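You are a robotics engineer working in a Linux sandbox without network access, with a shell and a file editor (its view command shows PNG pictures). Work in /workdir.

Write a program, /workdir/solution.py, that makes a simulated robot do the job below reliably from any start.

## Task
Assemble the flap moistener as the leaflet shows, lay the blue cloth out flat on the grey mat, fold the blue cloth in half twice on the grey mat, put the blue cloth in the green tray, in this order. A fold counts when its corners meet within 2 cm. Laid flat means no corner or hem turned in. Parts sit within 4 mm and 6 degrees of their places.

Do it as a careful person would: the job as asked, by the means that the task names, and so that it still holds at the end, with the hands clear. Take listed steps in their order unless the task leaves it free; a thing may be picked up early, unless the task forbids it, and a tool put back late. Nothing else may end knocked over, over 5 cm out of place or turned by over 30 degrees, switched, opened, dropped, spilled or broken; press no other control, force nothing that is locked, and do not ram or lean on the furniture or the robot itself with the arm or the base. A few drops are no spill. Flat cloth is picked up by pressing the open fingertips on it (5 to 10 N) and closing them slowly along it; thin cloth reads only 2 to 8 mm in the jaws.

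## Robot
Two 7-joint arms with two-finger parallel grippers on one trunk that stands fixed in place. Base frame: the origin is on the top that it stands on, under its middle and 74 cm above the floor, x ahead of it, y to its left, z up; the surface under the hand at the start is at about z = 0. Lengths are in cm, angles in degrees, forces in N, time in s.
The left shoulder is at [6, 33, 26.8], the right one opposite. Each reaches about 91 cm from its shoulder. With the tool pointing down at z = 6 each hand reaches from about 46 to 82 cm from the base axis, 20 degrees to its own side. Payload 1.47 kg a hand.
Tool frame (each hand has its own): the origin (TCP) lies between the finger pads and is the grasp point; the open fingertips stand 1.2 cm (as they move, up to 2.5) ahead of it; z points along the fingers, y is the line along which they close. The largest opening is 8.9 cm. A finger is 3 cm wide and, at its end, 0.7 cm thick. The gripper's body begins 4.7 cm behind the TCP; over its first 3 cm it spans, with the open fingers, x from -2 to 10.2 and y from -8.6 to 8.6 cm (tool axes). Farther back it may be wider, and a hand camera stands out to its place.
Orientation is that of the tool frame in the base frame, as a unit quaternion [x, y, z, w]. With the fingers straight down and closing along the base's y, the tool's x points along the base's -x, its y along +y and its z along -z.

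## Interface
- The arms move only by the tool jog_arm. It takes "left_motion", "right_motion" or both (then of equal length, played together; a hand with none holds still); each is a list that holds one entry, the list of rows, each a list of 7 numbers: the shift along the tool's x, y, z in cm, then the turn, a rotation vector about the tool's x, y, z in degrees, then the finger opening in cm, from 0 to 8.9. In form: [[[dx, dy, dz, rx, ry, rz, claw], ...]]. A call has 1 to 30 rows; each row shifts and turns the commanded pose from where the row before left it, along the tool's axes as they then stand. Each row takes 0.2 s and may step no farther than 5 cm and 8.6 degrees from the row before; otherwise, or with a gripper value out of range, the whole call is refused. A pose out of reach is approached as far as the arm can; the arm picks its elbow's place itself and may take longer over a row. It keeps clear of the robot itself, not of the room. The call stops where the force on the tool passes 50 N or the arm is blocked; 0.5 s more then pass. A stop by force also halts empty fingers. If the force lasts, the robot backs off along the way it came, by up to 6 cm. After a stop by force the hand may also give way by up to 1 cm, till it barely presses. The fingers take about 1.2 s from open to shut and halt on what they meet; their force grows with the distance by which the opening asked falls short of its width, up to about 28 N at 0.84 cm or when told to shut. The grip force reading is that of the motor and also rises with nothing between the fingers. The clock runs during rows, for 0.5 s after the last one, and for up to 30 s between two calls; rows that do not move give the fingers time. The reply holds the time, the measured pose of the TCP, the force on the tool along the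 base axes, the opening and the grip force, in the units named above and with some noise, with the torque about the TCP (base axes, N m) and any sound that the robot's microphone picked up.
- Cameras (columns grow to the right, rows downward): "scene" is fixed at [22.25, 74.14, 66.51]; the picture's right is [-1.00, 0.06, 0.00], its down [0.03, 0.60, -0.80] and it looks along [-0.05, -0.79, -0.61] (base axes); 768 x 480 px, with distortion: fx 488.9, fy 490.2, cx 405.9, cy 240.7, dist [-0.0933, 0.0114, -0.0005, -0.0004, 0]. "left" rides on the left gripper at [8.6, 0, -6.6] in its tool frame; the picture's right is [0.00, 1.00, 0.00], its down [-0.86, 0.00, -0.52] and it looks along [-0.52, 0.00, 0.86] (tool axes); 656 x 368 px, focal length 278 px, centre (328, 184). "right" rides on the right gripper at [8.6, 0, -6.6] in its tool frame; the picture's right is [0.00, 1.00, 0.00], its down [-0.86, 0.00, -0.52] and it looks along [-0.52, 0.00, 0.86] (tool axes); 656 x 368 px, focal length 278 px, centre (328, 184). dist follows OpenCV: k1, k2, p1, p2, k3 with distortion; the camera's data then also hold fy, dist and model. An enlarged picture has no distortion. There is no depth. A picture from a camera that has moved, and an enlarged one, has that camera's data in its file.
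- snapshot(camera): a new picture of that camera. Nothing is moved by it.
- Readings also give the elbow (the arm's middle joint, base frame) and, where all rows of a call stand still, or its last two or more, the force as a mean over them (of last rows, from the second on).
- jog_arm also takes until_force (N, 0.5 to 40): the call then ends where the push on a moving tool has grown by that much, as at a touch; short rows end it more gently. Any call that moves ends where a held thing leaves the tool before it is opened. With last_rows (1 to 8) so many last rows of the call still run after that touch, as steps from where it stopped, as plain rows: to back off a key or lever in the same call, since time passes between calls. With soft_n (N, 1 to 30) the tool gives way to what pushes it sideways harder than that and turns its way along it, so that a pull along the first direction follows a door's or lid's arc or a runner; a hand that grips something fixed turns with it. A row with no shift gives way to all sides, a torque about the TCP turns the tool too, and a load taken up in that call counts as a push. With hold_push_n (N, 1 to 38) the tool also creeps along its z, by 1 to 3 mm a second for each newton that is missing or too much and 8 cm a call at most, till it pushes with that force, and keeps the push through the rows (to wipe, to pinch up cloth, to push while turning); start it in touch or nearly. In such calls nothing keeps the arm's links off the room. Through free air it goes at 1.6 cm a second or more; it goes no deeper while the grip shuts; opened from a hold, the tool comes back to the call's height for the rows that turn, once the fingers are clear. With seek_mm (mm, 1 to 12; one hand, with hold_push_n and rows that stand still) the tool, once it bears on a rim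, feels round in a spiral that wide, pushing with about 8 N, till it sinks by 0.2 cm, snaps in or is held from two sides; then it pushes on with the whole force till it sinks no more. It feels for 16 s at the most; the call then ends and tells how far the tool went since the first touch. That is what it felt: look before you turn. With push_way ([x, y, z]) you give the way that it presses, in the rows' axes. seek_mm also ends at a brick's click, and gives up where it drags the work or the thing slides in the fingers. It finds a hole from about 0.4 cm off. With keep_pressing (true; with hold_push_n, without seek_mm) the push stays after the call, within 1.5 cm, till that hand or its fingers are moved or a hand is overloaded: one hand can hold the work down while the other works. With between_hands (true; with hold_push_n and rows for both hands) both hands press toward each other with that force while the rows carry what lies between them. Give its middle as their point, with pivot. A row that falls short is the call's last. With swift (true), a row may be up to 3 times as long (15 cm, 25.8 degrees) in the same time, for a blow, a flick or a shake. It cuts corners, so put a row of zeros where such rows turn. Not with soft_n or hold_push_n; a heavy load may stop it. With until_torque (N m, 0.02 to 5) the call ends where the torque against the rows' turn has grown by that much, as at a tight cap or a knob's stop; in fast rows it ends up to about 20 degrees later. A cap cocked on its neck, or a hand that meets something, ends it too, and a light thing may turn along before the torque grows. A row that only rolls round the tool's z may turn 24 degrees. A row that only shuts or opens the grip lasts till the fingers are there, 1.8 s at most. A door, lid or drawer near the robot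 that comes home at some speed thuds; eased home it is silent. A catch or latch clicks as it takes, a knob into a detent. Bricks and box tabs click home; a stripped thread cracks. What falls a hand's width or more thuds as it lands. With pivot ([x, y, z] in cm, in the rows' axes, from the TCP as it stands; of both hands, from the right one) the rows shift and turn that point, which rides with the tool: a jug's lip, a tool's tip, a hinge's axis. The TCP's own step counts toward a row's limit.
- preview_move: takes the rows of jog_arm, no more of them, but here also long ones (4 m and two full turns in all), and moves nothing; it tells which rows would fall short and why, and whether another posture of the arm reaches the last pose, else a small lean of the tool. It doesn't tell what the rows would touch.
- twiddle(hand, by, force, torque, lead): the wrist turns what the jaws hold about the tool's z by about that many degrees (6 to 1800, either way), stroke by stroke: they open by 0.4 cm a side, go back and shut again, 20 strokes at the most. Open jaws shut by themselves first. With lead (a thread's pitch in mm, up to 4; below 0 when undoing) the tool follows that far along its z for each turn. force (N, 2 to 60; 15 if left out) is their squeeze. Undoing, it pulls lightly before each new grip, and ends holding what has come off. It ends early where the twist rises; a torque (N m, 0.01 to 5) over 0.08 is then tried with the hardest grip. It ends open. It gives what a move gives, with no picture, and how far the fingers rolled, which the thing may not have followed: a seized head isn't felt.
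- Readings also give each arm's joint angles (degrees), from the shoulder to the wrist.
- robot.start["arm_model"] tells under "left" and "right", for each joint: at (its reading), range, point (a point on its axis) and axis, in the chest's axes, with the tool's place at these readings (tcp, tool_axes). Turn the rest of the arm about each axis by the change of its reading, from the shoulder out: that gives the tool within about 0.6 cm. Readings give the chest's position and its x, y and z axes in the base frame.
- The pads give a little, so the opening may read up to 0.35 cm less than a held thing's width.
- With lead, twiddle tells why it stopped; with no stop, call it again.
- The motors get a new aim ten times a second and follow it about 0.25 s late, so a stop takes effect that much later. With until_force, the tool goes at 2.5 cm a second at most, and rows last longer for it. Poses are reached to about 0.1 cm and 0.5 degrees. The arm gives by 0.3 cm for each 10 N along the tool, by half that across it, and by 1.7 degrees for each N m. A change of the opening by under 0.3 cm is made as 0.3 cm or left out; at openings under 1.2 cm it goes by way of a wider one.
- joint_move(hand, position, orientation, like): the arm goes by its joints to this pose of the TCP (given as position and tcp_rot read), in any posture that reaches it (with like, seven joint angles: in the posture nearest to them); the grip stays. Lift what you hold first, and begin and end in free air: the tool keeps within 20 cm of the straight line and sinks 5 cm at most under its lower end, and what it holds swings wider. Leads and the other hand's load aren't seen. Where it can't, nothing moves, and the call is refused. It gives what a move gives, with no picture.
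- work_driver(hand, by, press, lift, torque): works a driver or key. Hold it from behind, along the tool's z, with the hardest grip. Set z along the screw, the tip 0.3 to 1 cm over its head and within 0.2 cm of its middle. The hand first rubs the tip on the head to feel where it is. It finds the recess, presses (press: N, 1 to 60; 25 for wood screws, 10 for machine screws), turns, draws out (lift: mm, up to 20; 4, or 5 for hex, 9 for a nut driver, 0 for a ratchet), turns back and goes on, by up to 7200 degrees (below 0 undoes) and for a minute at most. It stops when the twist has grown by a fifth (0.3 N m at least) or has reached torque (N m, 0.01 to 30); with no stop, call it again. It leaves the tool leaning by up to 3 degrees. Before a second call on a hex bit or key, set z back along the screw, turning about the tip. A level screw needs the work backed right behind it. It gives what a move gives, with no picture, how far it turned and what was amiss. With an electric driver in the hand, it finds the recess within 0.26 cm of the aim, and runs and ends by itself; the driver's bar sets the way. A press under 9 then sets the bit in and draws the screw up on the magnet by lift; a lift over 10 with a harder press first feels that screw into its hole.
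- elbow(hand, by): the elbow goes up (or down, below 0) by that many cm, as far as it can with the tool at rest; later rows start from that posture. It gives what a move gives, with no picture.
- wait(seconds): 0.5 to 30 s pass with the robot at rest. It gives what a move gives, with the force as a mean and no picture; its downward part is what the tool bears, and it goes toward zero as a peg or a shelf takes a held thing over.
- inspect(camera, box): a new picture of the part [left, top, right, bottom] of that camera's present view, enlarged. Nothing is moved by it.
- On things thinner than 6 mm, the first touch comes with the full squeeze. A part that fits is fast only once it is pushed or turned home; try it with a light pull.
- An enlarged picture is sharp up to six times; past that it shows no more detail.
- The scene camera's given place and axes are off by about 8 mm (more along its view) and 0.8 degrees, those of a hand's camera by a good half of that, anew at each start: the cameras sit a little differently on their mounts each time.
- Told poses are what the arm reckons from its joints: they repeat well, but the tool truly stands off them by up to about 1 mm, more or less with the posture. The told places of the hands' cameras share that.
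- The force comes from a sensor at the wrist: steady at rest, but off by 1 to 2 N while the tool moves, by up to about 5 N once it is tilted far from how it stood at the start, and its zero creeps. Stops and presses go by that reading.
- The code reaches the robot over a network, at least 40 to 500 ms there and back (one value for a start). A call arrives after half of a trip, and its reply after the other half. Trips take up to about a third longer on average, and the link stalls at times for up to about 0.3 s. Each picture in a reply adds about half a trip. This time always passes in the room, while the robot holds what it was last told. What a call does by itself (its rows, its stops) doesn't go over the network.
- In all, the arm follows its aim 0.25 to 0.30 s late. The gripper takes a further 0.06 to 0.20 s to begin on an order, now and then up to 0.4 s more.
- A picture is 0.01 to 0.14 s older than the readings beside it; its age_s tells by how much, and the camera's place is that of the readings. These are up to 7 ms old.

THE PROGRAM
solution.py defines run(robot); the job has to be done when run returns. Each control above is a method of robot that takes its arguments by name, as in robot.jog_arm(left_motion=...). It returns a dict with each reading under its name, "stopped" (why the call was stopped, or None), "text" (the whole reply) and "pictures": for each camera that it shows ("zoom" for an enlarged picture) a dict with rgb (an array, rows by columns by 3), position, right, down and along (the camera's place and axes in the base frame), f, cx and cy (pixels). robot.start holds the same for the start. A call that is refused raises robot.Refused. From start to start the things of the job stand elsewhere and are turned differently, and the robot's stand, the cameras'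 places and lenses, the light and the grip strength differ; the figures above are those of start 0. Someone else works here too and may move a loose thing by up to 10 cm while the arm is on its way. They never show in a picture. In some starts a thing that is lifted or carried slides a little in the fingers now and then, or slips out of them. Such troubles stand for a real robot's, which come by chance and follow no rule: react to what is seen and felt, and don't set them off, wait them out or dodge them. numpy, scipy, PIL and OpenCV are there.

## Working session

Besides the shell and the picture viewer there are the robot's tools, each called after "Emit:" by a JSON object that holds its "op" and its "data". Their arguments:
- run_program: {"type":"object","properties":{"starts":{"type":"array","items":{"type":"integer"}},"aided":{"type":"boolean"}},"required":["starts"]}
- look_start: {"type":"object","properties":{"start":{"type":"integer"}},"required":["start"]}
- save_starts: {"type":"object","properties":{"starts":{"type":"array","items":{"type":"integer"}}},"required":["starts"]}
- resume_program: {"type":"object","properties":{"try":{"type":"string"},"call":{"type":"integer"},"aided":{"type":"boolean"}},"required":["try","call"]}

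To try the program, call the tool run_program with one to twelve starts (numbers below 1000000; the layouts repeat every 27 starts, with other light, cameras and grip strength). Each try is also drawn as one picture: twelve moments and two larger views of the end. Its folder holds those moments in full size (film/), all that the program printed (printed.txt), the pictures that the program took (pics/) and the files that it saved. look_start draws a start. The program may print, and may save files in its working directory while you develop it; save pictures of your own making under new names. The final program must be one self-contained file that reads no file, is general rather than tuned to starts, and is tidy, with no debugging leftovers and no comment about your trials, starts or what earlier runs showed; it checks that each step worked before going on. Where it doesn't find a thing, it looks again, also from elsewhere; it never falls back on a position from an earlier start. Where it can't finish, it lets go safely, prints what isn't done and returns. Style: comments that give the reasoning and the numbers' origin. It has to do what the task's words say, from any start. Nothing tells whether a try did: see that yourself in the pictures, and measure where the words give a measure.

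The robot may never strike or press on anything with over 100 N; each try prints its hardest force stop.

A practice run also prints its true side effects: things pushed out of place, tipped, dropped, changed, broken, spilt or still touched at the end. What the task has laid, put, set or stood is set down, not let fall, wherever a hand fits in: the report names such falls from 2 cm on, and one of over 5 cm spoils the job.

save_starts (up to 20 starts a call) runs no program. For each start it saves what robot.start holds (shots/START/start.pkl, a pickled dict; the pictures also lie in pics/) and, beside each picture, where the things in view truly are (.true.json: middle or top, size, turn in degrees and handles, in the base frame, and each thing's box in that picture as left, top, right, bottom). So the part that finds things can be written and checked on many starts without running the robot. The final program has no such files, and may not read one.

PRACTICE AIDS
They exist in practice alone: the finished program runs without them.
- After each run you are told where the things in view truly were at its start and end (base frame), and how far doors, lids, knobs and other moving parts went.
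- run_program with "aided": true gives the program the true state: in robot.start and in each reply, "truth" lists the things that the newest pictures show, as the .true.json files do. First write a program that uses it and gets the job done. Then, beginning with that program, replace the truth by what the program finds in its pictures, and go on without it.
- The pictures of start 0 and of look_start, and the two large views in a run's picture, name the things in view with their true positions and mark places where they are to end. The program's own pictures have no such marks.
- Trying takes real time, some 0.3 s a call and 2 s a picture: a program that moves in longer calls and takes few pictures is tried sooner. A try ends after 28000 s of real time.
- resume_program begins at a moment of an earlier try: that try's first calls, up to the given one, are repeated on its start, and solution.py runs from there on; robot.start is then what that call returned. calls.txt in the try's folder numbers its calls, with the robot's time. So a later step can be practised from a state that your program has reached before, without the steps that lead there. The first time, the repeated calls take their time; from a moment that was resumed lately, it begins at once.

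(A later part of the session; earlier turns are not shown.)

```bash
cd /workdir; cat src/j_cloth.py
```

```text
# ---------------------------------------------------------------------------------------------
# Handling the cloth
# ---------------------------------------------------------------------------------------------

CLOTH_HOVER = 9.0        # clear of the crumpled cloth, which stands up to 6.5 high
HOLDING = 0.05           # the jaws read 0.00 when empty, about 0.1 on one layer
FIRM = 0.14              # and 0.16 or more on a tuft, which holds much better
LAYER = 0.16             # a layer's thickness under a fingertip, from the wrist's torque
# A pinch is the jaws' opening, and how far inside the cloth's edge the inner finger stands.
CORNER_PINCH = (3.0, 3.3)


class Grip:
    """A place to pinch. The inner finger stays there while the outer one gathers the cloth.

    With both fingers on the cloth (`layers` is 0), or with pads that rock, only the uppermost
    layer comes up. To get them all, the outer finger has to scrape along the top beside them.
    """

    def __init__(self, edge, inward, pinch, layers=0, lean=(0.0, 0.0)):
        self.opening, depth = pinch
        self.inward, self.xy, self.lean = inward, edge + inward * depth, np.array(lean)
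        self.sides, self.layers = (heading(inward) + 90, heading(inward) - 90), layers

    @classmethod
    def on(cls, corner):
        """A pinch creases the cloth for good, so it takes no more of a corner than it must."""
        return cls(corner.xy + corner.inward * max(corner.cut - 1.0, 0), corner.inward, CORNER_PINCH)

    def dip(self, opening):
        """The outward lean that has one fingertip (0.7 thick) on the layers and one on the top."""
        return min(np.degrees(self.layers * LAYER / (opening + 0.7)), 10.0)

    def spots(self, side):
        """Over the place, and down on it."""
        xy = self.xy - self.inward * self.opening / 2
        return (Spot(xy, CLOTH_HOVER, side, self.opening, self.lean),
                Spot(xy - unit(self.lean) * 0.8, 0, side, self.opening,
                     self.lean - self.inward * self.dip(self.opening), self.layers > 0))

    def closing(self, p, r, opening):
        """The poses, 3 to a centimetre, in which the jaws shut about the inner fingertip."""
        def to_inner(gap):
            return np.array([0, np.sign(r[:2, 1] @ self.inward) * (gap + 0.7) / 2, tip_lead(opening)])

        path, inner = [], p + r @ to_inner(opening)
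        for gap in (opening, *np.linspace(opening, 0, int(3 * opening)), 0):
            leaning = turn(at(left_of(self.inward), 0), self.dip(self.opening) - self.dip(gap)) @ r
            path.append((inner - leaning @ to_inner(gap), leaning, gap))
        return path


class ClothHands:
    """What the hands can do with the cloth: see it, pinch it, lead it and let it go."""

    def __init__(self, rig, mat, centre):
        self.rig, self.mat, self.centre = rig, mat, np.array(centre[:2])
        self.arms, self.planner = list(rig.arms.values()), Planner(rig)

    def masked(self, view):
        """The view less the moistener's well, which is as blue as the cloth."""
        well = self.rig.obstacles["well"]
        view.hide(well.centre + (well.corners() - well.centre) * 1.3)
        return view

    def look(self, size=30.0, level=0.2):
        """The cloth's outline, from as many views as it takes to see all round it."""
        views, outline, distance = [], None, 46.0
        for _ in range(4):
            area = Box(self.centre, self.mat[2], size, size, 0).corners()[::2]
            try:
                views.insert(0, self.masked(self.rig.look_down(
                    area, distance, size < 30 and not views, views[0].pose()[0] if views else None)))
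            except Trouble:
                distance = 52.0 if distance < 50 else 38.0
                continue
            outline, whole = trace_cloth(views, self.centre, 36, level)
            if outline is None:
                outline, distance = trace_cloth(views, (28, 0), 72, level)[0], 56.0
            if outline is not None:
                shift, self.centre = dist(outline.centre, self.centre), outline.centre
                if whole and shift < distance / 4:
                    break
        if outline is None:
            raise Trouble("the cloth is not to be seen")
        return outline

    def touch(self, arm, p):
        self.rig.move(arm, p - 0.8 * UP, step=0.3, until_force=3)

    def still_there(self, arm, outline):
        """Whether the cloth near this hand lies as it was seen: someone may have moved it."""
        view, near = self.masked(self.rig.look(arm)), outline.loop[::3]
        out = -left_of(np.roll(near, -2, axis=0) - np.roll(near, 2, axis=0))
        out *= 1.6 / np.linalg.norm(out, axis=1, keepdims=True)
        inside = (near - out)[np.linalg.norm(near - arm.p[:2], axis=1) < 9]
        outside = (near + out)[np.linalg.norm(near - arm.p[:2], axis=1) < 6]
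        right = []
        for points, blue in ((inside, True), (outside, False)):
            pixels = view.project(np.c_[points, np.full(len(points), 0.2)])
            seen = view.sample(navy(view), pixels[None])[0] > CLOTH_BLUE
            right.append((seen == blue)[view.shows(pixels)])
        self.agreement = [(len(r), np.mean(r) if len(r) else 1) for r in right]
        return all(len(r) < 6 or np.mean(r) > least for r, least in zip(right, (0.4, 0.3)))

    def pinch(self, grips, poses, outline):
        """Go to the first two stations, press the open fingertips on the cloth and close them."""
        rig, downs = self.rig, poses[1]
        self.planner.approach(poses)
        rig.move_both([{arm: (p + 2.5 * UP, r, claw) for arm, (p, r, claw) in downs.items()}])
        for arm in downs:
            self.touch(arm, downs[arm][0])
        if not self.still_there(arm, outline):
            raise Trouble("the cloth has been moved")
        for arm, (p, r, opening) in downs.items():
            inward = at(grips[arm].inward, 0)
            for wider in (0.0, 0.6, 1.2):
                if wider:
                    rig.move(arm, at(p, p[2] + 1.2), r, opening + wider)
                    rig.move(arm, arm.aim_p + inward * wider)
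                    self.touch(arm, p + inward * wider)
                rig.jog({arm: grips[arm].closing(arm.aim_p, arm.aim_r, arm.claw)}, hold_push_n=8)
                self.pinched(arm, wider)
                if arm.opening > FIRM:
                    break
            if arm.opening < HOLDING:
                raise Trouble(f"the {arm.name} hand does not catch the cloth")

    def pinched(self, arm, wider):
        pass

    def lead(self, poses, step=3.0):
        """Take the holding hands through these stations."""
        stopped = self.rig.move_both(poses, step)
        if stopped or any(arm.opening < HOLDING for arm in poses[0]):
            raise Trouble(stopped or "the cloth slipped out of the fingers")

    def release(self, arms, away=None):
        """Open these hands and lift them off the cloth, on to the station `away` if one is given."""
        rig = self.rig
        rig.jog({arm: [(arm.aim_p, arm.aim_r, max(arm.claw, 3.0))] for arm in arms})
        for arm in arms:
            arm.busy = False
        stations = [{arm: (arm.aim_p - 4 * arm.aim_r[:, 2], arm.aim_r, arm.claw) for arm in arms}]
        if away is not None:
            stations.append({arm: (*away[arm][:2], arm.claw) for arm in arms})
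        try:
            rig.move_both(stations, 4.0)
        except Trouble:
            pass
        for arm in arms:
            rig.withdraw(arm, 6.0)

    def stroke(self, edge, inward, depth):
        """Smooth a curled corner: one fingertip holds the cloth `depth` inside it, and the other
        brushes outward over it as the jaws open. False if no hand gets there."""
        narrow = 1.2
        found = self.planner.one_hand([(0, [Spot(edge + inward * (depth - opening / 2), z, side, opening)
                                    for z, opening in ((7, narrow), (0, narrow), (0, FULL_OPEN),
                                                       (7, FULL_OPEN))])
                               for side in (heading(inward) + 90, heading(inward) - 90)])
        if found is None:
            return False
        arm, poses, _ = found
        self.planner.approach(poses)
        # Leaning by 3 degrees puts the push on the holding finger; else the cloth slides along.
        p, r = poses[1][arm][0], turn(at(left_of(inward), 0), 3) @ poses[1][arm][1]
        self.rig.move(arm, p + 2.5 * UP, r)
        self.touch(arm, p)
        start, outward = arm.aim_p, r[:, 1] * -np.sign(r[:2, 1] @ inward)
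        self.rig.jog({arm: [(start + outward * (opening - narrow) / 2
                             + r[:, 2] * (tip_lead(narrow) - tip_lead(opening)), r, opening)
                            for opening in (narrow, *np.linspace(narrow, FULL_OPEN, 12), FULL_OPEN)]},
                     hold_push_n=4)
        self.release([arm], poses[-1])
        return True

    def slide(self, outline, goal, swing):
        """Slide the cloth's middle to `goal`, and turn it, with the open fingertips pressed on it.

        They press near the edge that leads, so as to draw the cloth rather than push it, and so
        far to the side that the pull itself turns it (0.38 sides is a square's mean radius).
        For a large turn they press in the middle, which only a folded cloth stands.
        """
        middle = outline.quad().mean(axis=0)
        onward, ways, spin = unit(goal - middle), [], abs(swing) > 25
        aside = np.clip(-0.38 ** 2 * outline.area * np.radians(swing) / (dist(goal, middle) + 1), -8, 8)
        leads = [onward * ahead + left_of(onward) * aside for ahead in np.arange(18, 0, -0.5)]
        lead = next((lead for lead in leads if not spin and min(
            outline.depth(middle + lead + left_of(onward) * s) for s in (-5, 5)) > 2), np.zeros(2))
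        for share, side in itertools.product((1, 0.7, 0.4, 0), range(0, 360, 90)):
            ways.append((1 - share + side % 180 / 200, [
                Spot(middle + (goal - middle) * s + way(heading(lead) + swing * s) * np.hypot(*lead) * share,
                     z, heading(onward) + side + swing * s, FULL_OPEN)
                for s, z in ((0, 7), (0, 0), (0.5, 0), (1, 0), (1, 7))]))
        found = self.planner.one_hand(ways, -2.0)
        if found is None:
            raise Trouble("no hand can slide the cloth")
        arm, poses, _ = found
        self.planner.approach(poses)
        p, r, _ = poses[1][arm]
        self.rig.move(arm, p + 2.5 * UP, r)
        self.touch(arm, p)
        path, offset = [(arm.aim_p, arm.aim_r, FULL_OPEN)], arm.aim_p - p
        for end, end_r, _ in (pose[arm] for pose in poses[2:4]):
            count = int(max(dist(end + offset, path[-1][0]), abs(swing) / 9)) + 1
            path += self.rig.line(path[-1], (end + offset, end_r, FULL_OPEN), count=count)
        self.rig.jog({arm: path}, hold_push_n=4)
        self.centre = goal
        self.release([arm], poses[-1])


class Spreader(ClothHands):
    """Lays the cloth out.

    Hung from one point, its lowest point is a corner. Trailed so over the mat, it shows two
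    opposite corners; drawn taut by those, it lies down as a triangle whose short sides are hems;
    drawn taut by a hem, it lies down flat.
    """

    HELD_IN = CORNER_PINCH[1] / np.sqrt(2)     # a held corner's place, in from each hem

    def __init__(self, rig, mat, centre):
        super().__init__(rig, mat, centre)
        self.home = mat[:2]                    # the cloth is spread near here
        self.head = None                       # where it was let go, if it was last trailed
        self.widest, self.stuck, self.trails = 0.0, 0, 0

    def ease(self, xy):
        """0 where a hand can come straight down; below that, by how many cm it is hemmed in."""
        point = at(xy, 1)[None]
        return min(0, dist(xy, (0, 0)) - 17, *(dist(xy, arm.base) - 22 for arm in self.arms),
                   *(thing.distance(point)[0] - 7 for thing in self.rig.obstacles.values()))

    def free(self, points):
        """How far cloth that lay on these points would be from things, robot and the top's edge."""
        feet = np.vstack([MAST[:1]] + [arm.shape[:1] for arm in self.arms])
        edge = (points[:, :2] - self.mat[:2]) @ self.rig.obstacles["wall"].normal + EDGE_FROM_MAT
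        return min(gap(np.c_[points, 0 * points[:, 0]], feet), edge.min(),
                   *(thing.distance(points).min() - 1 for thing in self.rig.obstacles.values()))

    def on_mat(self, along, across):
        """The point this far from the mat's middle along it, and across it toward the wall."""
        back = self.rig.obstacles["wall"].normal
        return self.mat[:2] + along * left_of(back) + across * back

    def room_for(self, middle, toward, length, depth):
        marks = np.linspace(-0.5, 0.5, 11)
        cover = np.array([(x * depth, y * length, 0.5) for x in marks for y in marks])
        return self.free(placed(cover, (*middle, toward)))

    def beds(self, by_hem):
        """Places to lay the square or the triangle, best first: (cost, middle, travel heading).

        The hands' next work will be at its corners, so those have to be easy to get at.
        """
        length, depth = (CLOTH_SIDE, CLOTH_SIDE) if by_hem else (38.0, 22.0)
        beds, home = [], self.home
        for u, v, toward in itertools.product(range(-12, 13, 3), range(-9, 19, 3),
                                              range(0, 360, 90 if by_hem else 45)):
            middle, toward = self.on_mat(u, v), self.mat[2] + toward
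            ahead, aside = way(toward) * (depth / 2 - 2), way(toward + 90) * (length / 2 - 2)
            corners = [middle + a * ahead + b * aside * (a > 0 or by_hem)
                       for a in (1, -1) for b in (1, -1)]
            if self.room_for(middle, toward, length, depth) > 2.5:
                beds.append((dist(middle, home) / 20 - sum(map(self.ease, corners)) / 3, middle, toward))
        return sorted(beds, key=lambda bed: bed[0])[:60]

    def abreast(self, middle, across, span, z, cameras, twist=0.0):
        """A station of both hands; `across` is the heading from the right one to the left one.

        With a twist of 45 the jaws close along the diagonals of a cloth that lies to the left
        of that heading.
        """
        return {arm: Spot(middle + sign * way(across) * span / 2, z, across + camera + sign * twist)
                for arm, sign, camera in zip(self.arms, (1, -1), cameras)}

    def laying(self, bed, across, cameras, run_up, span):
        """Stations from hanging to lying. The way follows the curve in which the cloth trails
        over the mat, so that it is drawn a little all the while and its corners straighten."""
        by_hem, toward = span < CLOTH_SIDE, way(bed[2])
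        hang = CLOTH_SIDE - self.HELD_IN if by_hem else 22.0
        end = bed[1] + toward * (CLOTH_SIDE / 2 - self.HELD_IN if by_hem else 10)
        twist = 45 * by_hem * np.sign(way(across + 90) @ -toward)
        return [self.abreast(end - toward * back, across, span - 0.4 * share, z, cameras, twist * share)
                for back, z, share in ((hang + run_up, hang + 4, 0), (hang - 3, hang - 4, 0),
                                       (0.45 * hang, 0.55 * hang, 0.2), (3, 4.5, 0.8), (0, 0.6, 1))]

    def lifting(self, holds, hanging, cameras):
        """Stations from holds {arm: (point, side)} to the station where the cloth hangs."""
        (left, _), (right, _) = (holds[arm] for arm in self.arms)
        high = [hanging[arm].tip for arm in self.arms]
        across, middle = heading(left - right), (left + right)[:2] / 2
        swing, goal = wrap(heading(high[0] - high[1]) - across), (high[0] + high[1])[:2] / 2
        span = min(dist(left, right) - 1.0, dist(*high))
        first = self.abreast(middle, across, span, max(left[2], 12), cameras)
        return [{arm: Spot(spot.tip, spot.tip[2], spot.side + wrap(holds[arm][1] - spot.side) / 2)
                 for arm, spot in first.items()},
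                self.abreast((middle + goal) / 2, across + swing / 2, span, max(left[2], 26), cameras),
                self.abreast(goal, across + swing, span, high[0][2], cameras)]

    def best_bed(self, beds, holds, span, inside=0, before=(), floor=-9.0):
        """(score, poses up to hanging, how to lay) for hands that hold the cloth at these places.

        `inside` is above 0 if the cloth had better lie to the left of the way from the right hand
        to the left one, and its size is what the other side costs.
        """
        best, plan = (floor, None, None), self.planner.plan
        start = heading(holds[self.arms[0]][0] - holds[self.arms[1]][0])
        choices = [[c for c in (0, 180) if abs(wrap(holds[arm][1] - start - c)) < 100]
                   for arm in self.arms]
        options = []
        for bed, sense, run_up in itertools.product(beds, (90, -90), (8, 4)):
            swing = abs(wrap(bed[2] + sense - start))
            cost = bed[0] + swing / 300 + (8 - run_up) / 10 + abs(inside) * (inside * sense < 0)
            if swing < 125:
                options.append((cost, bed, bed[2] + sense, run_up))
        for cost, bed, across, run_up in sorted(options, key=lambda option: option[0]):
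            for cameras in itertools.product(*choices):
                if 2.0 - cost < best[0] + 0.2:
                    return best
                lay = self.laying(bed, across, cameras, run_up, span)
                below = np.linspace(*(at(spot.tip, 3) for spot in lay[0].values()), 9)
                if self.free(below) < 1 or plan(lay[::-1], best[0] + cost + 0.1)[1] is None:
                    continue
                way_up = [*before, *self.lifting(holds, lay[0], cameras)]
                score, poses = plan(way_up + lay, best[0] + cost + 0.1)
                if poses is not None and self.planner.passable(poses):
                    best = (score - cost, poses[:len(way_up)], (bed, across, cameras, run_up))
        return best

    def stretch(self, across):
        """Draw the hands apart until the cloth is taut; returns the span that it then has."""
        left, right = self.arms
        slack = (right.force - left.force)[:2] @ way(across) / 2
        for _ in range(4):
            count = int((39 - dist(left.tips(), right.tips())) / 0.8)
            self.rig.jog({arm: [(arm.aim_p + at(way(across), 0) * sign * 0.4 * (k + 1), arm.aim_r, 0)
                                for k in range(max(count, 1))]
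                          for arm, sign in ((left, 1), (right, -1))}, until_force=2.5)
            pull = (right.force - left.force)[:2] @ way(across) / 2 - slack
            if min(left.opening, right.opening) < HOLDING:
                break
            if pull > 0.6:
                # The cloth gives by about 0.8 cm for each newton.
                return dist(left.tips(), right.tips()) - 0.8 * min(pull, 2.0) + 0.2
        raise Trouble("the cloth does not come taut")

    def spread(self, outline, first, last, span, turn_over=False):
        """Take two corners, about this far apart once taut, and lay the cloth from them.

        False if the hands cannot.
        """
        keep = -3.0 if turn_over else 0.5 * (span < CLOTH_SIDE)
        best, beds = (-9.0, None), self.beds(span < CLOTH_SIDE)
        for corners, inside in (((last, first), 1), ((first, last), -1)):
            grips = dict(zip(self.arms, map(Grip.on, corners)))
            for sides in itertools.product(*(grip.sides for grip in grips.values())):
                down = [dict(zip(self.arms, spots)) for spots in zip(
                    *(grip.spots(side) for grip, side in zip(grips.values(), sides)))]
                if self.planner.plan(down)[1] is not None:
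                    holds = {arm: (at(grips[arm].xy, 0), side) for arm, side in zip(self.arms, sides)}
                    score, poses, how = self.best_bed(
                        beds, holds, span, inside * keep, down, best[0])
                    if poses is not None:
                        best = (score, poses, how, grips)
        if best[1] is None:
            return False
        _, poses, how, grips = best
        self.pinch(grips, poses, outline)
        self.lead(poses[2:], 4.0)
        expected, span = span, self.stretch(how[1])
        poses = self.planner.plan(self.laying(*how, span))[1]
        if (poses is None or (span < CLOTH_SIDE) != (expected < CLOTH_SIDE)
                or not self.planner.passable(poses)):
            holds = {arm: (arm.tips(), side_of(arm.r)) for arm in self.arms}
            _, way_up, how = self.best_bed(self.beds(span < CLOTH_SIDE), holds, span)
            if way_up is None:
                raise Trouble("the hands have no room to lay the cloth")
            poses = way_up + self.planner.plan(self.laying(*how, span))[1]
        self.lead(poses, 2.0)
        self.centre = how[0][1]
        self.release(self.arms, poses[-3])
        return True

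    def trailing(self, arm, tip, side, before=()):
        """(score, poses) for lifting the cloth from there and trailing it, 40 cm long, on the top.

        It is to lie crosswise before the robot, with one end handy for each arm.
        """
        lines, best = [], (-9.0, None)
        for u, v, slant, sense in itertools.product((-8, -4, 0, 4, 8), range(-12, 25, 6),
                                                    (-40, -20, 0, 20, 40), (90, -90)):
            middle, onward = self.on_mat(u, v), way(sense + slant)
            start, end = middle - onward * 21, middle + onward * 19
            if self.free(np.linspace(at(start, 1), at(end, 1), 9)) > 6:
                lines.append((abs(v) / 25 + abs(u) / 50 + abs(slant) / 80 + dist(tip[:2], start) / 100
                              - (self.ease(start + 3 * onward) + self.ease(end)) / 3, start, onward))
        for cost, start, onward in sorted(lines, key=lambda line: line[0])[:60]:
            for swing in (0, 60, -60):
                if 2.0 - cost - abs(swing) / 200 < best[0] + 0.2:
                    continue
                spots = [*before, Spot(tip, max(tip[2], 14), side),
                         Spot((tip[:2] + start) / 2, max(tip[2], 30), side + swing / 2),
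                         *(Spot(start + onward * s, z, side + swing)
                           for s, z in ((0, 39), (14, 28), (28, 14), (38, 4), (40, 1)))]
                score, poses = self.planner.plan([{arm: spot} for spot in spots], best[0] + cost)
                if poses is not None and self.planner.passable(poses):
                    best = max(best, (score - cost - abs(swing) / 200, poses), key=lambda b: b[0])
        return best

    def lay_trail(self, arm, poses):
        self.lead(poses, 3.5)
        self.head = arm.tips()[:2]
        self.centre = (self.head + poses[-5][arm][0][:2]) / 2
        self.release([arm], poses[-3])

    def trail(self, outline, skip):
        """Take the likeliest of the cloth's own corners, but for the first few, and trail it."""
        def promise(corner):
            if self.head is not None:
                return dist(corner.xy, self.head)
            return (min(*corner.legs, 7) / 7 - corner.oddness()
                    + dist(corner.xy, outline.centre) / 8)

        corners = sorted(outline.corners, key=promise, reverse=True)
        for corner in corners[skip:] + corners[:skip]:
            grip = Grip.on(corner)
            _, poses, arm = max(((*self.trailing(arm, at(grip.xy, 0), side, grip.spots(side)), arm)
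                                 for arm in self.arms for side in grip.sides
                                 if self.planner.plan([{arm: s} for s in grip.spots(side)])[1]),
                                key=lambda option: option[0], default=(0, None, None))
            if poses is not None:
                self.pinch({arm: grip}, poses, outline)
                return self.lay_trail(arm, poses[2:])
        raise Trouble("no hand can take the cloth where it lies")

    def put_down(self):
        """After trouble: let go of the cloth, first trailing it on the top if it hangs."""
        busy = [arm for arm in self.arms if arm.busy]
        high = [arm for arm in busy if arm.opening > HOLDING and arm.claw == 0 and arm.tips()[2] > 6]
        if len(busy) > len(high[:1]):
            self.release([arm for arm in busy if arm not in high[:1]])
        for arm in high[:1]:
            try:
                poses = self.trailing(arm, arm.tips(), side_of(arm.r))[1]
                if poses is not None:
                    self.rig.make_way(self.rig.other(arm), np.vstack(
                        [self.rig.bulk(arm, arm.posture(*pose[arm][:2])) for pose in poses]))
                    return self.lay_trail(arm, poses)
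                self.rig.move(arm, at(arm.aim_p, 4), step=2, until_force=5)
            except Trouble:
                pass
            self.release([arm])

    def overhang(self, points):
        """How far these points stand out over the mat's edges."""
        local = (np.asarray(points) - self.mat[:2]) @ turn(UP, self.mat[2])[:2, :2]
        return float((np.abs(local) - np.divide(MAT_SIZE, 2)).max())

    def smooth(self, outline, least):
        """Stroke the corners of which more than `least` is missing; False if none was stroked."""
        quad, done = outline.quad(), False
        for corner in quad:
            cut, diagonal = -outline.depth(corner), unit(quad.mean(axis=0) - corner)
            # A flap's tip lies mirrored in its crease, and the stroke has to begin beyond it.
            crease = outline.loop[np.linalg.norm(outline.loop - corner, axis=1).argmin()]
            inward = unit(diagonal + unit(crease - corner) * np.clip(cut - 1.5, 0, 2))
            if cut > least:
                done |= self.stroke(corner, inward, max(2 * cut + 3.2, 6.5))
        return done

    def open_out(self, outline):
        """One step toward lying flat: spread the cloth by two corners, or else trail it by one."""
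        share, ends = outline.area / CLOTH_SIDE ** 2, outline.ends()
        self.stuck += 1
        if share > min(self.widest + 0.05, 0.8):
            self.widest, self.stuck = share, 0
        if self.head is not None and dist(ends[0].xy, ends[1].xy) > 31:
            pairs = [(*ends, 34.0)]
        elif self.head is None and share > 0.33 and self.stuck < 3:
            pairs = [(a, b, 24.0) for doubt, a, b in outline.hems()[:4] if doubt < 1 + share]
        else:
            pairs = []
        if any(self.spread(outline, *pair) for pair in pairs):
            self.head = None
        else:
            self.widest, self.stuck, self.trails = 0.0, 0, self.trails + 1
            self.trail(outline, self.trails % 3 == 0 and self.head is None)
```

```bash
cd /workdir; cat src/k_fold.py src/m_run.py; cat dev/clothlog.py dev/full.py dev/t_room.py
```

```text
# ---------------------------------------------------------------------------------------------
# Folding the cloth
# ---------------------------------------------------------------------------------------------

# Pinches for one, two and four layers: the more there are, the more cloth it takes to get the
# undermost off the mat.
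FOLD_PINCHES = {1: (4.2, 3.0), 2: (5.8, 3.9), 4: (6.5, 4.5)}
CREASE_PINCH = (4.2, 2.8)
BEYOND = {1: 0.5, 2: 0.3}
TRAY_ON = 0.5
LIMIT = 2.0
AMPLE = 1.3      # a plan with this score needs no bettering


def rectangle_at(middle, along, length, width):
    """The corners of a rectangle, anticlockwise."""
    signs = np.array([(-1, -1), (1, -1), (1, 1), (-1, 1)])
    return middle + signs * (length / 2, width / 2) @ np.array([along, left_of(along)])


def cover_of(quad, count):
    """A grid of points over a rectangle, from edge to edge."""
    return np.linspace(np.linspace(quad[0], quad[1], count),
                       np.linspace(quad[3], quad[2], count), count).reshape(-1, 2)


def normals_of(quad):
    """The directions from a rectangle's middle to its four sides."""
    return [unit(quad[k] + quad[k - 1] - 2 * quad.mean(axis=0)) for k in range(4)]


def turned(vectors, angle):
    return [way(heading(vector) + angle) for vector in vectors]


class Folder(Spreader):
    """Folds the flat cloth twice and puts it in the tray.

    `ways` are the directions of the folds made so far. The four corners end in a stack in the
    direction of their sum, and a pinch of that stack keeps them together on the way to the tray.
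    """

    # A held corner's way over to the opposite one, as shares of the length, of the height that a
    # taut cloth would allow and of the tilt. Staying under that height spares the lower half.
    ARC = ((0.04, 0.2, 0), (0.22, 0.68, 0.15), (0.48, 0.92, 0.4), (0.72, 0.75, 0.7),
           (0.92, 0.3, 0.95), (1, 0, 1))
    # Tilted outward by 35 degrees at the end, the jaws lay the pinched tip down pointing the
    # right way. Where there is no room for that, they tilt less or askew: (cost, outward, aside).
    TILTS = sorted(((35 - tilt) / 35 + abs(aside) / 80, tilt, aside)
                   for tilt in (35, 23, 12, 0) for aside in (0, 14, -14, 28, -28))

    def __init__(self, rig, mat, centre):
        super().__init__(rig, mat, centre)
        self.begin([])

    def begin(self, ways):
        """Note that the cloth has these folds now, and that nothing has been done to it since."""
        self.ways, self.strokes, self.slides = ways, 0, 0
        self.was_on_mat = self.carried = False

    def size(self):
        """The cloth's extent along the first fold's direction, and across it."""
        return CLOTH_SIDE / np.array([1 + (len(self.ways) > 0), 1 + (len(self.ways) > 1)])

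    # ---- plans ----

    def grip_at(self, quad, index, out, crease):
        """The grip on a corner of a cloth that is to be folded toward `out`."""
        corner, middle = quad[index], quad.mean(axis=0)
        edges = [unit(quad[k % 4] - corner) for k in (index + 1, index - 1)]
        if crease is None or (corner - middle) @ crease < 0:
            layers = 1 if crease is None else 2
            return Grip(corner, unit(sum(edges)), FOLD_PINCHES[layers], layers)
        # At the crease the jaws close along it. The hands are 11 cm apart: this one leans away.
        along, across = sorted(edges, key=lambda edge: -abs(edge @ out))
        return Grip(corner + across * 1.8, along, CREASE_PINCH, 2, crease * 18)

    def arc(self, grip, goal, side, tilt):
        """The spots of a hand that lays one corner on another, lets go and backs off."""
        out, low = -goal.inward, 1.6 + 0.2 * grip.layers
        end, lean = goal.xy + out * BEYOND[grip.layers], grip.lean + tilt @ np.array([out, left_of(out)])
        swing, radius = wrap(heading(out) - heading(grip.inward)), dist(grip.xy, end) / 2
        spots = [Spot(grip.xy + (end - grip.xy) * share, low + height * (radius - low),
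                      side + swing * share, 0, grip.lean + (lean - grip.lean) * part, share == 1)
                 for share, height, part in self.ARC]
        back = from_rotvec(at(left_of(lean), 0)) @ UP * 3
        return [*grip.spots(side), *spots, Spot(end, low - 0.4, side + swing, 1.5, lean, True),
                Spot(end + back[:2], low + back[2], side + swing, 1.5, lean, True),
                Spot(end + back[:2], 9, side + swing, 1.5, lean / 2)]

    def arcs(self, arm, grip, goal, floor):
        """(cost, spots) of the best few arcs on which this hand could take that corner over."""
        found = []
        for side in grip.sides:
            if self.planner.plan([{arm: grip.spots(side)[1]}], floor)[1]:
                arcs = ((cost, self.arc(grip, goal, side, tilt)) for cost, *tilt in self.TILTS)
                found += itertools.islice((
                    (cost, spots) for cost, spots in arcs
                    if self.planner.plan([{arm: spot} for spot in spots[7:10]], floor + cost)[1]), 5)
        return found

    def plan_fold(self, quad, ways, floor):
        """(score, poses, grips, direction) of the best next fold, made with both hands."""
        best, crease = (floor, None, None, None), -ways[0] if ways else None
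        for out in [out for out in normals_of(quad) if not ways or abs(out @ crease) < 0.5]:
            order, grips = np.argsort(quad @ out), [self.grip_at(quad, k, out, crease) for k in range(4)]
            goals = {held: next(k for k in order[2:] if (k - held) % 2) for held in order[:2]}
            folded = np.array([(corner + quad[goals.get(k, k)]) / 2 for k, corner in enumerate(quad)])
            astray = 6 * self.off_mat(folded)
            for held in (order[:2], order[1::-1]) if best[0] + astray < AMPLE else ():
                choices = []
                for arm, k in zip(self.arms, held):
                    choices.append(self.arcs(arm, grips[k], grips[goals[k]], best[0] + astray)
                                   if all(choices) else [])
                for (a, left), (b, right) in sorted(itertools.product(*choices),
                                                    key=lambda pair: pair[0][0] + pair[1][0]):
                    cost = astray + max(a, b) + min(a, b) / 2
                    spots = [dict(zip(self.arms, both)) for both in zip(left, right)]
                    if self.planner.plan(spots[7:8], best[0] + cost + 0.05)[1] is None:
                        continue
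                    score, poses = self.planner.plan(spots, best[0] + cost + 0.05)
                    if poses is not None and self.planner.passable(poses):
                        best = (score - cost, poses, dict(zip(self.arms, (grips[k] for k in held))), out)
        return best

    def plan_carry(self, quad, ways, floor):
        """(score, poses, grips, direction) for one hand to take the cloth to the tray.

        It is drawn down along the tray's diagonal, where the jaws have most room to open.
        """
        best, middle, tray = (floor, None, None, None), quad.mean(axis=0), self.rig.obstacles["tray"]
        corner = max(quad, key=lambda corner: corner @ sum(ways))
        grip = Grip(corner, unit(middle - corner), FOLD_PINCHES[4], 4)
        ahead = dist(grip.xy, middle)
        hang = ahead + dist(corner, middle)
        for arm, side in itertools.product(self.arms, grip.sides):
            lifting = [*grip.spots(side), Spot(grip.xy + grip.inward, 5, side),
                       Spot(grip.xy + grip.inward * hang * 0.6, hang + 4, side)]
            most, lift = self.planner.plan([{arm: spot} for spot in lifting], best[0] + 0.05)
            for onward in turned([tray.axes[:, 0], tray.axes[:, 1], -tray.axes[:, 0],
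                                  -tray.axes[:, 1]], 45) if lift else ():
                end = tray.centre[:2] + onward * (ahead + TRAY_ON)
                swing = wrap(heading(onward) - heading(-grip.inward))
                laying = [Spot(end - onward * back, z, side + swing) for back, z in (
                    (hang + 1, hang + 5), (hang + 0.5, hang + 0.5), (0.55 * hang, 0.7 * hang),
                    (2, 5), (0, 1.0))]
                score, lay = self.planner.plan([{arm: spot} for spot in laying], best[0] + 0.05)
                score = min(score, most) - abs(swing) / 400
                if lay is not None and score > best[0]:
                    best = (score, lift + lay, {arm: grip}, onward)
        return best

    def plan_next(self, quad, ways, floor):
        return (self.plan_carry if len(ways) == 2 else self.plan_fold)(quad, ways, floor)

    def off_mat(self, quad):
        """The share of a rectangle that does not lie on the mat."""
        local = (cover_of(quad, 24) - self.mat[:2]) @ turn(UP, self.mat[2])[:2, :2]
        return float(np.mean((np.abs(local) > np.divide(MAT_SIZE, 2)).any(axis=1)))

    def site(self, now, floor=-4.0):
        """(corners, ways) at the place that best suits the next step; None if none beats `floor`.

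        Where the robot stands close to the mat, the part that is to be lifted may have to
        overhang it.
        """
        options, best = [], (floor, None)
        for u, v, angle in itertools.product(range(-20, 21, 2), range(-12, 13, 2),
                                             range(0, 360, 45) if self.ways else (-15, 0, 15)):
            middle, toward = self.on_mat(u, v), self.mat[2] + angle
            place = rectangle_at(middle, way(toward), *self.size())
            swing = wrap(toward - heading(self.ways[0])) if self.ways else 0
            cost = (3 * self.off_mat(place) + dist(middle, now) / 100
                    + (abs(swing) / 300 if self.ways else abs(angle) / 50))
            options.append((cost, place, turned(self.ways, swing)))
        for cost, place, ways in sorted(options, key=lambda option: option[0]):
            least = max(best[0] + cost + 0.15, -1.5)
            if least > AMPLE or cost > 1.6:
                break
            cover = cover_of(place, 9)
            if self.free(np.c_[cover, np.full(len(cover), 0.5)]) > 1.0:
                score, poses = self.plan_next(place, ways, least)[:2]
                if poses is not None:
                    best = (score - cost, (place, ways))
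        return best[1]

    # ---- moves ----

    def fold(self, outline, poses, grips, out):
        """Both hands take the corners of one edge and lay them on those of the opposite one."""
        rig, quad = self.rig, outline.quad()
        self.pinch(grips, poses, outline)
        for arm, grip in grips.items():
            # What was pinched off the planned place is to land mirrored in the fold.
            miss = arm.tips()[:2] - grip.xy
            for pose, share in zip(poses[2:], [share for share, _, _ in self.ARC] + [1] * 3):
                p, r, claw = pose[arm]
                pose[arm] = (p + at(miss - 2 * share * (miss @ out) * out, 0), r, claw)
        self.begin([*self.ways, out])
        self.centre = quad.mean(axis=0) + out * np.ptp(quad @ out) / 4
        self.lead(poses[2:-3], 2.0)
        # The jaws open only a little, and slowly, so that they do not flick the corners.
        rig.jog({arm: rig.line((arm.aim_p, arm.aim_r, 0), pose, count=4) + [pose] * 2
                 for arm, pose in poses[-3].items()})
        for arm in self.arms:
            arm.busy = False
        rig.move_both(poses[-2:-1], 1.0)
        rig.move_both(poses[-1:])

    def carry(self, outline, poses, grips, onward):
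        """One hand takes the stack of corners and draws the cloth down into the tray."""
        arm, ways = next(iter(grips)), self.ways
        self.pinch(grips, poses[:4], outline)
        self.begin([])
        self.lead(poses[2:4], 2.0)
        hanging = np.array([(x, 0, z, 2.0) for x in (-6, 0, 6) for z in (8, 17)])
        self.rig.travel(arm, *poses[4][arm], load=hanging)
        self.centre = self.rig.obstacles["tray"].centre[:2]
        self.lead(poses[5:], 1.5)
        self.release([arm])
        self.begin(turned(ways, heading(onward) - heading(sum(ways))))
        self.was_on_mat = self.carried = True

    def bring(self, outline, place, ways):
        """Slide the cloth to this place; the first time, to the nearest one wholly on the mat."""
        axes, middle = turn(UP, self.mat[2])[:2, :2], place.mean(axis=0)
        if not self.was_on_mat:
            place = place if ways else rectangle_at(middle, way(self.mat[2]), *self.size())
            most = np.divide(MAT_SIZE, 2) - np.abs((place - middle) @ axes).max(axis=0) - 0.8
            middle = self.mat[:2] + axes @ np.clip((middle - self.mat[:2]) @ axes, -most, most)
        swing = (wrap(heading(ways[0]) - heading(self.ways[0])) if ways else
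                 wrap(heading(normals_of(place)[0]) - heading(normals_of(outline.quad())[0]), 90))
        self.slides += 1
        self.slide(outline, middle, swing)
        self.ways = ways

    # ---- checks ----

    def misfit(self, outline):
        """By how much the outline's worst side differs from that of the cloth as it should lie."""
        quad = outline.quad()
        first = self.ways[0] if self.ways else normals_of(quad)[0]
        edges = np.roll(quad, -1, axis=0) - quad
        wanted = [self.size()[int(abs(unit(edge) @ first) < 0.7)] for edge in edges]
        return float(np.abs(sides_of(quad) - wanted).max())

    def neaten(self, outline):
        """Stroke out the corners that may be curled; False once there is no more to be done."""
        quad, self.strokes = outline.quad(), self.strokes + 1
        if not self.ways:
            # A flat corner shows up to 0.6 short.
            return self.strokes < 5 and self.smooth(outline, 0.9 if self.strokes > 1 else 0.65)
        if len(self.ways) == 1 or self.strokes > 1:
            return False
        corner = max(quad, key=lambda corner: corner @ sum(self.ways))
        return self.stroke(corner, unit(quad.mean(axis=0) - corner), 7.5 if self.carried else 6.5)

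    def step(self):
        """Look at the cloth and do the one thing that it needs next; True once it is in the tray."""
        folds = len(self.ways)
        outline = self.look((34, 29.9, 22)[folds], (0.2, 0.4, 0.7)[folds] + 0.4 * self.carried)
        quad, share = outline.quad(), outline.area / self.size().prod()
        self.ways = [max(normals_of(quad), key=lambda normal: normal @ old) for old in self.ways]
        shapely = share > 0.9 and self.misfit(outline) < (LIMIT if folds else 1.5)
        if shapely and self.neaten(outline):
            return False
        if not shapely or share < 0.97 or min(map(outline.depth, quad)) < (-2.5 if folds else -1.2):
            self.begin([])
            self.open_out(outline)
            return False
        if folds == 2:
            tray = find_tray(self.rig, [])
            self.planner.known.clear()
            if self.carried and tray.inside(quad).min() > 1.0:
                return True
        self.was_on_mat |= self.overhang(quad) < 0.3 or (self.slides > 1 and self.overhang(quad) < 1.5)
        score, *plan = self.plan_next(quad, self.ways, -1.5)
        # A slide has to be worth its while, and more so each time.
        enough = score - 3 * self.off_mat(quad) + 0.4 + 0.6 * self.slides
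        better = None if self.carried else self.site(
            outline.centre, enough if self.was_on_mat and plan[0] else -4.0)
        if better is not None:
            self.bring(outline, *better)
        elif plan[0] is None:
            raise Trouble("the hands have no room for the cloth's next step")
        else:
            (self.carry if folds == 2 else self.fold)(outline, *plan)
        return False

    def put_away(self):
        site = self.site(self.mat[:2])
        if site is not None:
            self.home = site[0].mean(axis=0)
        for _ in range(ROUNDS):
            try:
                if self.step():
                    return
            except Trouble as trouble:
                print(f"cloth: {trouble}; looking again")
                self.put_down()
        raise Trouble("the cloth is not folded in the tray")


ROUNDS = 22


# ---------------------------------------------------------------------------------------------
# The job
# ---------------------------------------------------------------------------------------------

def find_heap(rig, mat, views):
    """The box round the crumpled cloth, as the survey shows it or else as closer views do."""
    for bearing in range(0, 360, 90):
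        heap = patch(views, navy, 0.9, 3.3, 70)
        if heap is not None:
            return heap
        views = views + [rig.look_down(Box(mat[:2] + 15 * way(bearing), 0, 20, 20, 0).corners()[::2], 50)]
    raise Trouble("the cloth is not to be seen")


def hands_clear(rig):
    """Open whatever is still shut, and lift both hands well off the things."""
    for arm in rig.arms.values():
        arm.busy = False
        rig.withdraw(arm, 15.0)


def run(robot):
    rig = Rig(robot)
    undone = ["assemble the flap moistener", "lay the cloth flat, fold it and put it in the tray"]
    try:
        mat, views = survey(rig)
        find_tray(rig, views)
        assembly = Assembly(rig, mat, views)
        rig.obstacles["cloth"] = find_heap(rig, mat, views)
        assembly.build()
        undone.pop(0)
        Folder(rig, mat, rig.obstacles.pop("cloth").centre).put_away()
        undone.pop(0)
    except (Trouble, robot.Refused) as trouble:
        print(f"Giving up: {trouble}.")
    hands_clear(rig)
    print("Not done: " + "; ".join(undone) + "." if undone else "Done.")
def tc(tag):
    s = SPY[0]; t = s.T.get('blue cloth')
    if t: log(s.n, tag, 'truth', t['own_corners'], t['lies_open'], t['top_z'])
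def _look(s, a, r):
    tc('look'); q = r.quad()
    pickle.dump(dict(n=SPY[0].n, loop=r.loop, corners=[(c.xy, c.angle) for c in r.corners], truth=SPY[0].T.get('blue cloth')), OUTS); OUTS.flush()
    return 'area %.2f long %.0f sides %s cut %s over %.1f hems %s' % (r.area / CLOTH_SIDE ** 2, dist(*[c.xy for c in r.ends()]), sides_of(q), np.array([-r.depth(c) for c in q]), s.overhang(q), [round(h[0], 2) for h in r.hems()[:3]])
OUTS = open('outs.pkl', 'wb')
_wrap(ClothHands, 'look', _look)
_wrap(ClothHands, 'pinched', lambda s, a, r: '%s +%.1f %s o %.2f f %s' % (a[0].name, a[1], a[0].tips(), a[0].opening, a[0].force))
_wrap(ClothHands, 'still_there', lambda s, a, r: None if min(x[1] for x in s.agreement) > 0.85 else '%s %s' % (r, np.array(s.agreement).ravel()))
_wrap(Spreader, 'stretch', lambda s, a, r: '%.1f %s %s' % (r, s.arms[0].force, s.arms[1].force))
_wrap(Spreader, 'spread', lambda s, a, r: '%s %s' % (a[3], r))
_wrap(Spreader, 'trail', lambda s, a, r: '')
_lay = Spreader.laying
_rel = ClothHands.release
def _release(s, *a):
    log(SPY[0].n, 'release', *['%s %s %d %.2f' % (x.name[0], x.tips(), side_of(x.r), x.opening) for x in a[0]]); _rel(s, *a)
ClothHands.release = _release
def cloth_job(robot):
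    robot = Spy(robot); rig = Rig(robot)
    mat, views = survey(rig)
    pickle.dump({h: rig.arms[h].mount for h in HANDS}, open('mounts.pkl', 'wb'))
    tray = find_tray(rig, views)
    job = Assembly(rig, mat, views)
    b = patch(views, navy, 0.9, 3.3, 70)
    pickle.dump((mat, rig.obstacles.keys().__repr__()), open('mat.pkl', 'wb'))
    pickle.dump({n: (type(o).__name__, o.__dict__) for n, o in rig.obstacles.items()}, open('room.pkl', 'wb'))
    return rig, Folder(rig, mat, b.centre), tray
def Kc(): return np.array(SPY[0].T['blue cloth']['own_corners'])
def report(tag, folds):
    if 'blue cloth' not in SPY[0].T: return
    k = Kc(); D = np.linalg.norm(k[:, None] - k[None], axis=2); X = np.linalg.norm(k[:, None, :2] - k[None, :, :2], axis=2)
    if folds == 2: log('  ##', tag, 'D %.1f xy %.1f' % (D.max(), X.max()))
    elif folds == 1:
        ps = min((((0, 1), (2, 3)), ((0, 3), (1, 2))), key=lambda ps: D[ps[0]] + D[ps[1]]); log('  ##', tag, 'D', *['%.1f (xy %.1f)' % (D[p], X[p]) for p in ps])
_l2 = ClothHands.look
def _look2(s, *a):
    r = _l2(s, *a)
    if getattr(s, 'ways', None): report('folds %d carried %d ways %s misfit %.1f' % (len(s.ways), s.carried, [round(heading(w)) for w in s.ways], s.misfit(r)), len(s.ways))
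    return r
ClothHands.look = _look2
_wrap(Folder, 'fold', lambda s, a, r: 'toward %.0f lean %s' % (heading(a[3]), [np.round(np.degrees(a[1][7][x][1][:2, 2] @ np.array([a[3], left_of(a[3])]).T * -1)) for x in s.arms]))
_wrap(Folder, 'carry', lambda s, a, r: '')
_wrap(Folder, 'bring', lambda s, a, r: '%s -> %s' % (a[0].centre, s.centre))
_wrap(ClothHands, 'stroke', lambda s, a, r: '%s %.1f %s' % (a[0], a[2], r))
_wrap(Folder, 'plan_next', lambda s, a, r: None if a[2] != -1.5 or sys._getframe(2).f_code.co_name != 'step' else '%.2f' % r[0])
import sys
_survey = survey
def survey(rig):
    mat, views = _survey(rig); RIG.append((rig, mat))
    pickle.dump({h: rig.arms[h].mount for h in HANDS}, open('mounts.pkl', 'wb'))
    return mat, views
RIG = []
_pa = Folder.put_away
def _put_away(s):
    pickle.dump((s.mat, ''), open('mat.pkl', 'wb'))
    pickle.dump({n: (type(o).__name__, o.__dict__) for n, o in s.rig.obstacles.items()}, open('room.pkl', 'wb'))
    log(SPY[0].n, 'CLOTH BEGINS', SPY[0].last['time_s']); _pa(s)
Folder.put_away = _put_away
_run = run
def run(robot):
    _run(Spy(robot))
# offline: a run's room, and the outline at one of its looks
from draw import *
from tops import pics
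def room_of(run,n=None):
    run='/workdir/runs/'+run; rb=type('R',(),{})(); rb.start=pickle.load(open('/workdir/shots/1/start.pkl','rb')); rig=Rig(rb)
    for k,(c,d) in pickle.load(open(run+'/room.pkl','rb')).items(): o=object.__new__(globals()[c]); o.__dict__=d; rig.obstacles[k]=o
    mat=pickle.load(open(run+'/mat.pkl','rb'))[0]; M=pickle.load(open(run+'/mounts.pkl','rb')); job=Folder(rig,mat,mat); out=None
    for d in pics(run) if n else ():
        if d['n']==n:
            rig.take(d['read']); h=d['tag']; rig.arms[h].mount[:]=M[h]; job.views=[job.masked(View(d['pic'],rig.arms[h],[]))]; out=trace_cloth(job.views,(28,0),72,0.2)[0]; out=trace_cloth(job.views,out.centre,36,0.2)[0]
    return rig,mat,job,out
def survey_views(run):
    run='/workdir/runs/'+run; rb=type('R',(),{})(); rb.start=pickle.load(open('/workdir/shots/1/start.pkl','rb')); rig=Rig(rb); M=pickle.load(open(run+'/mounts.pkl','rb')); vs=[]; T={}
    for d in pics(run):
        for t in d['truth'] or []: T.setdefault(t['name'],t)
        h=d['tag']
        if h in HANDS and d['pic']['position'][2]>44 and d['n']<42 and len(vs)==(d['n']-4)//3*2+(d['n']-4)%3-1:
            rig.take(d['read']); arm=rig.arms[h]; arm.mount[:]=M[h]; o=rig.other(arm)
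            vs.append(View(d['pic'],arm,np.vstack([MAST,arm.spheres(arm.q,arm.opening)[0][arm.link_of<=4],*o.spheres(o.q,o.opening)])))
    return vs,T
```

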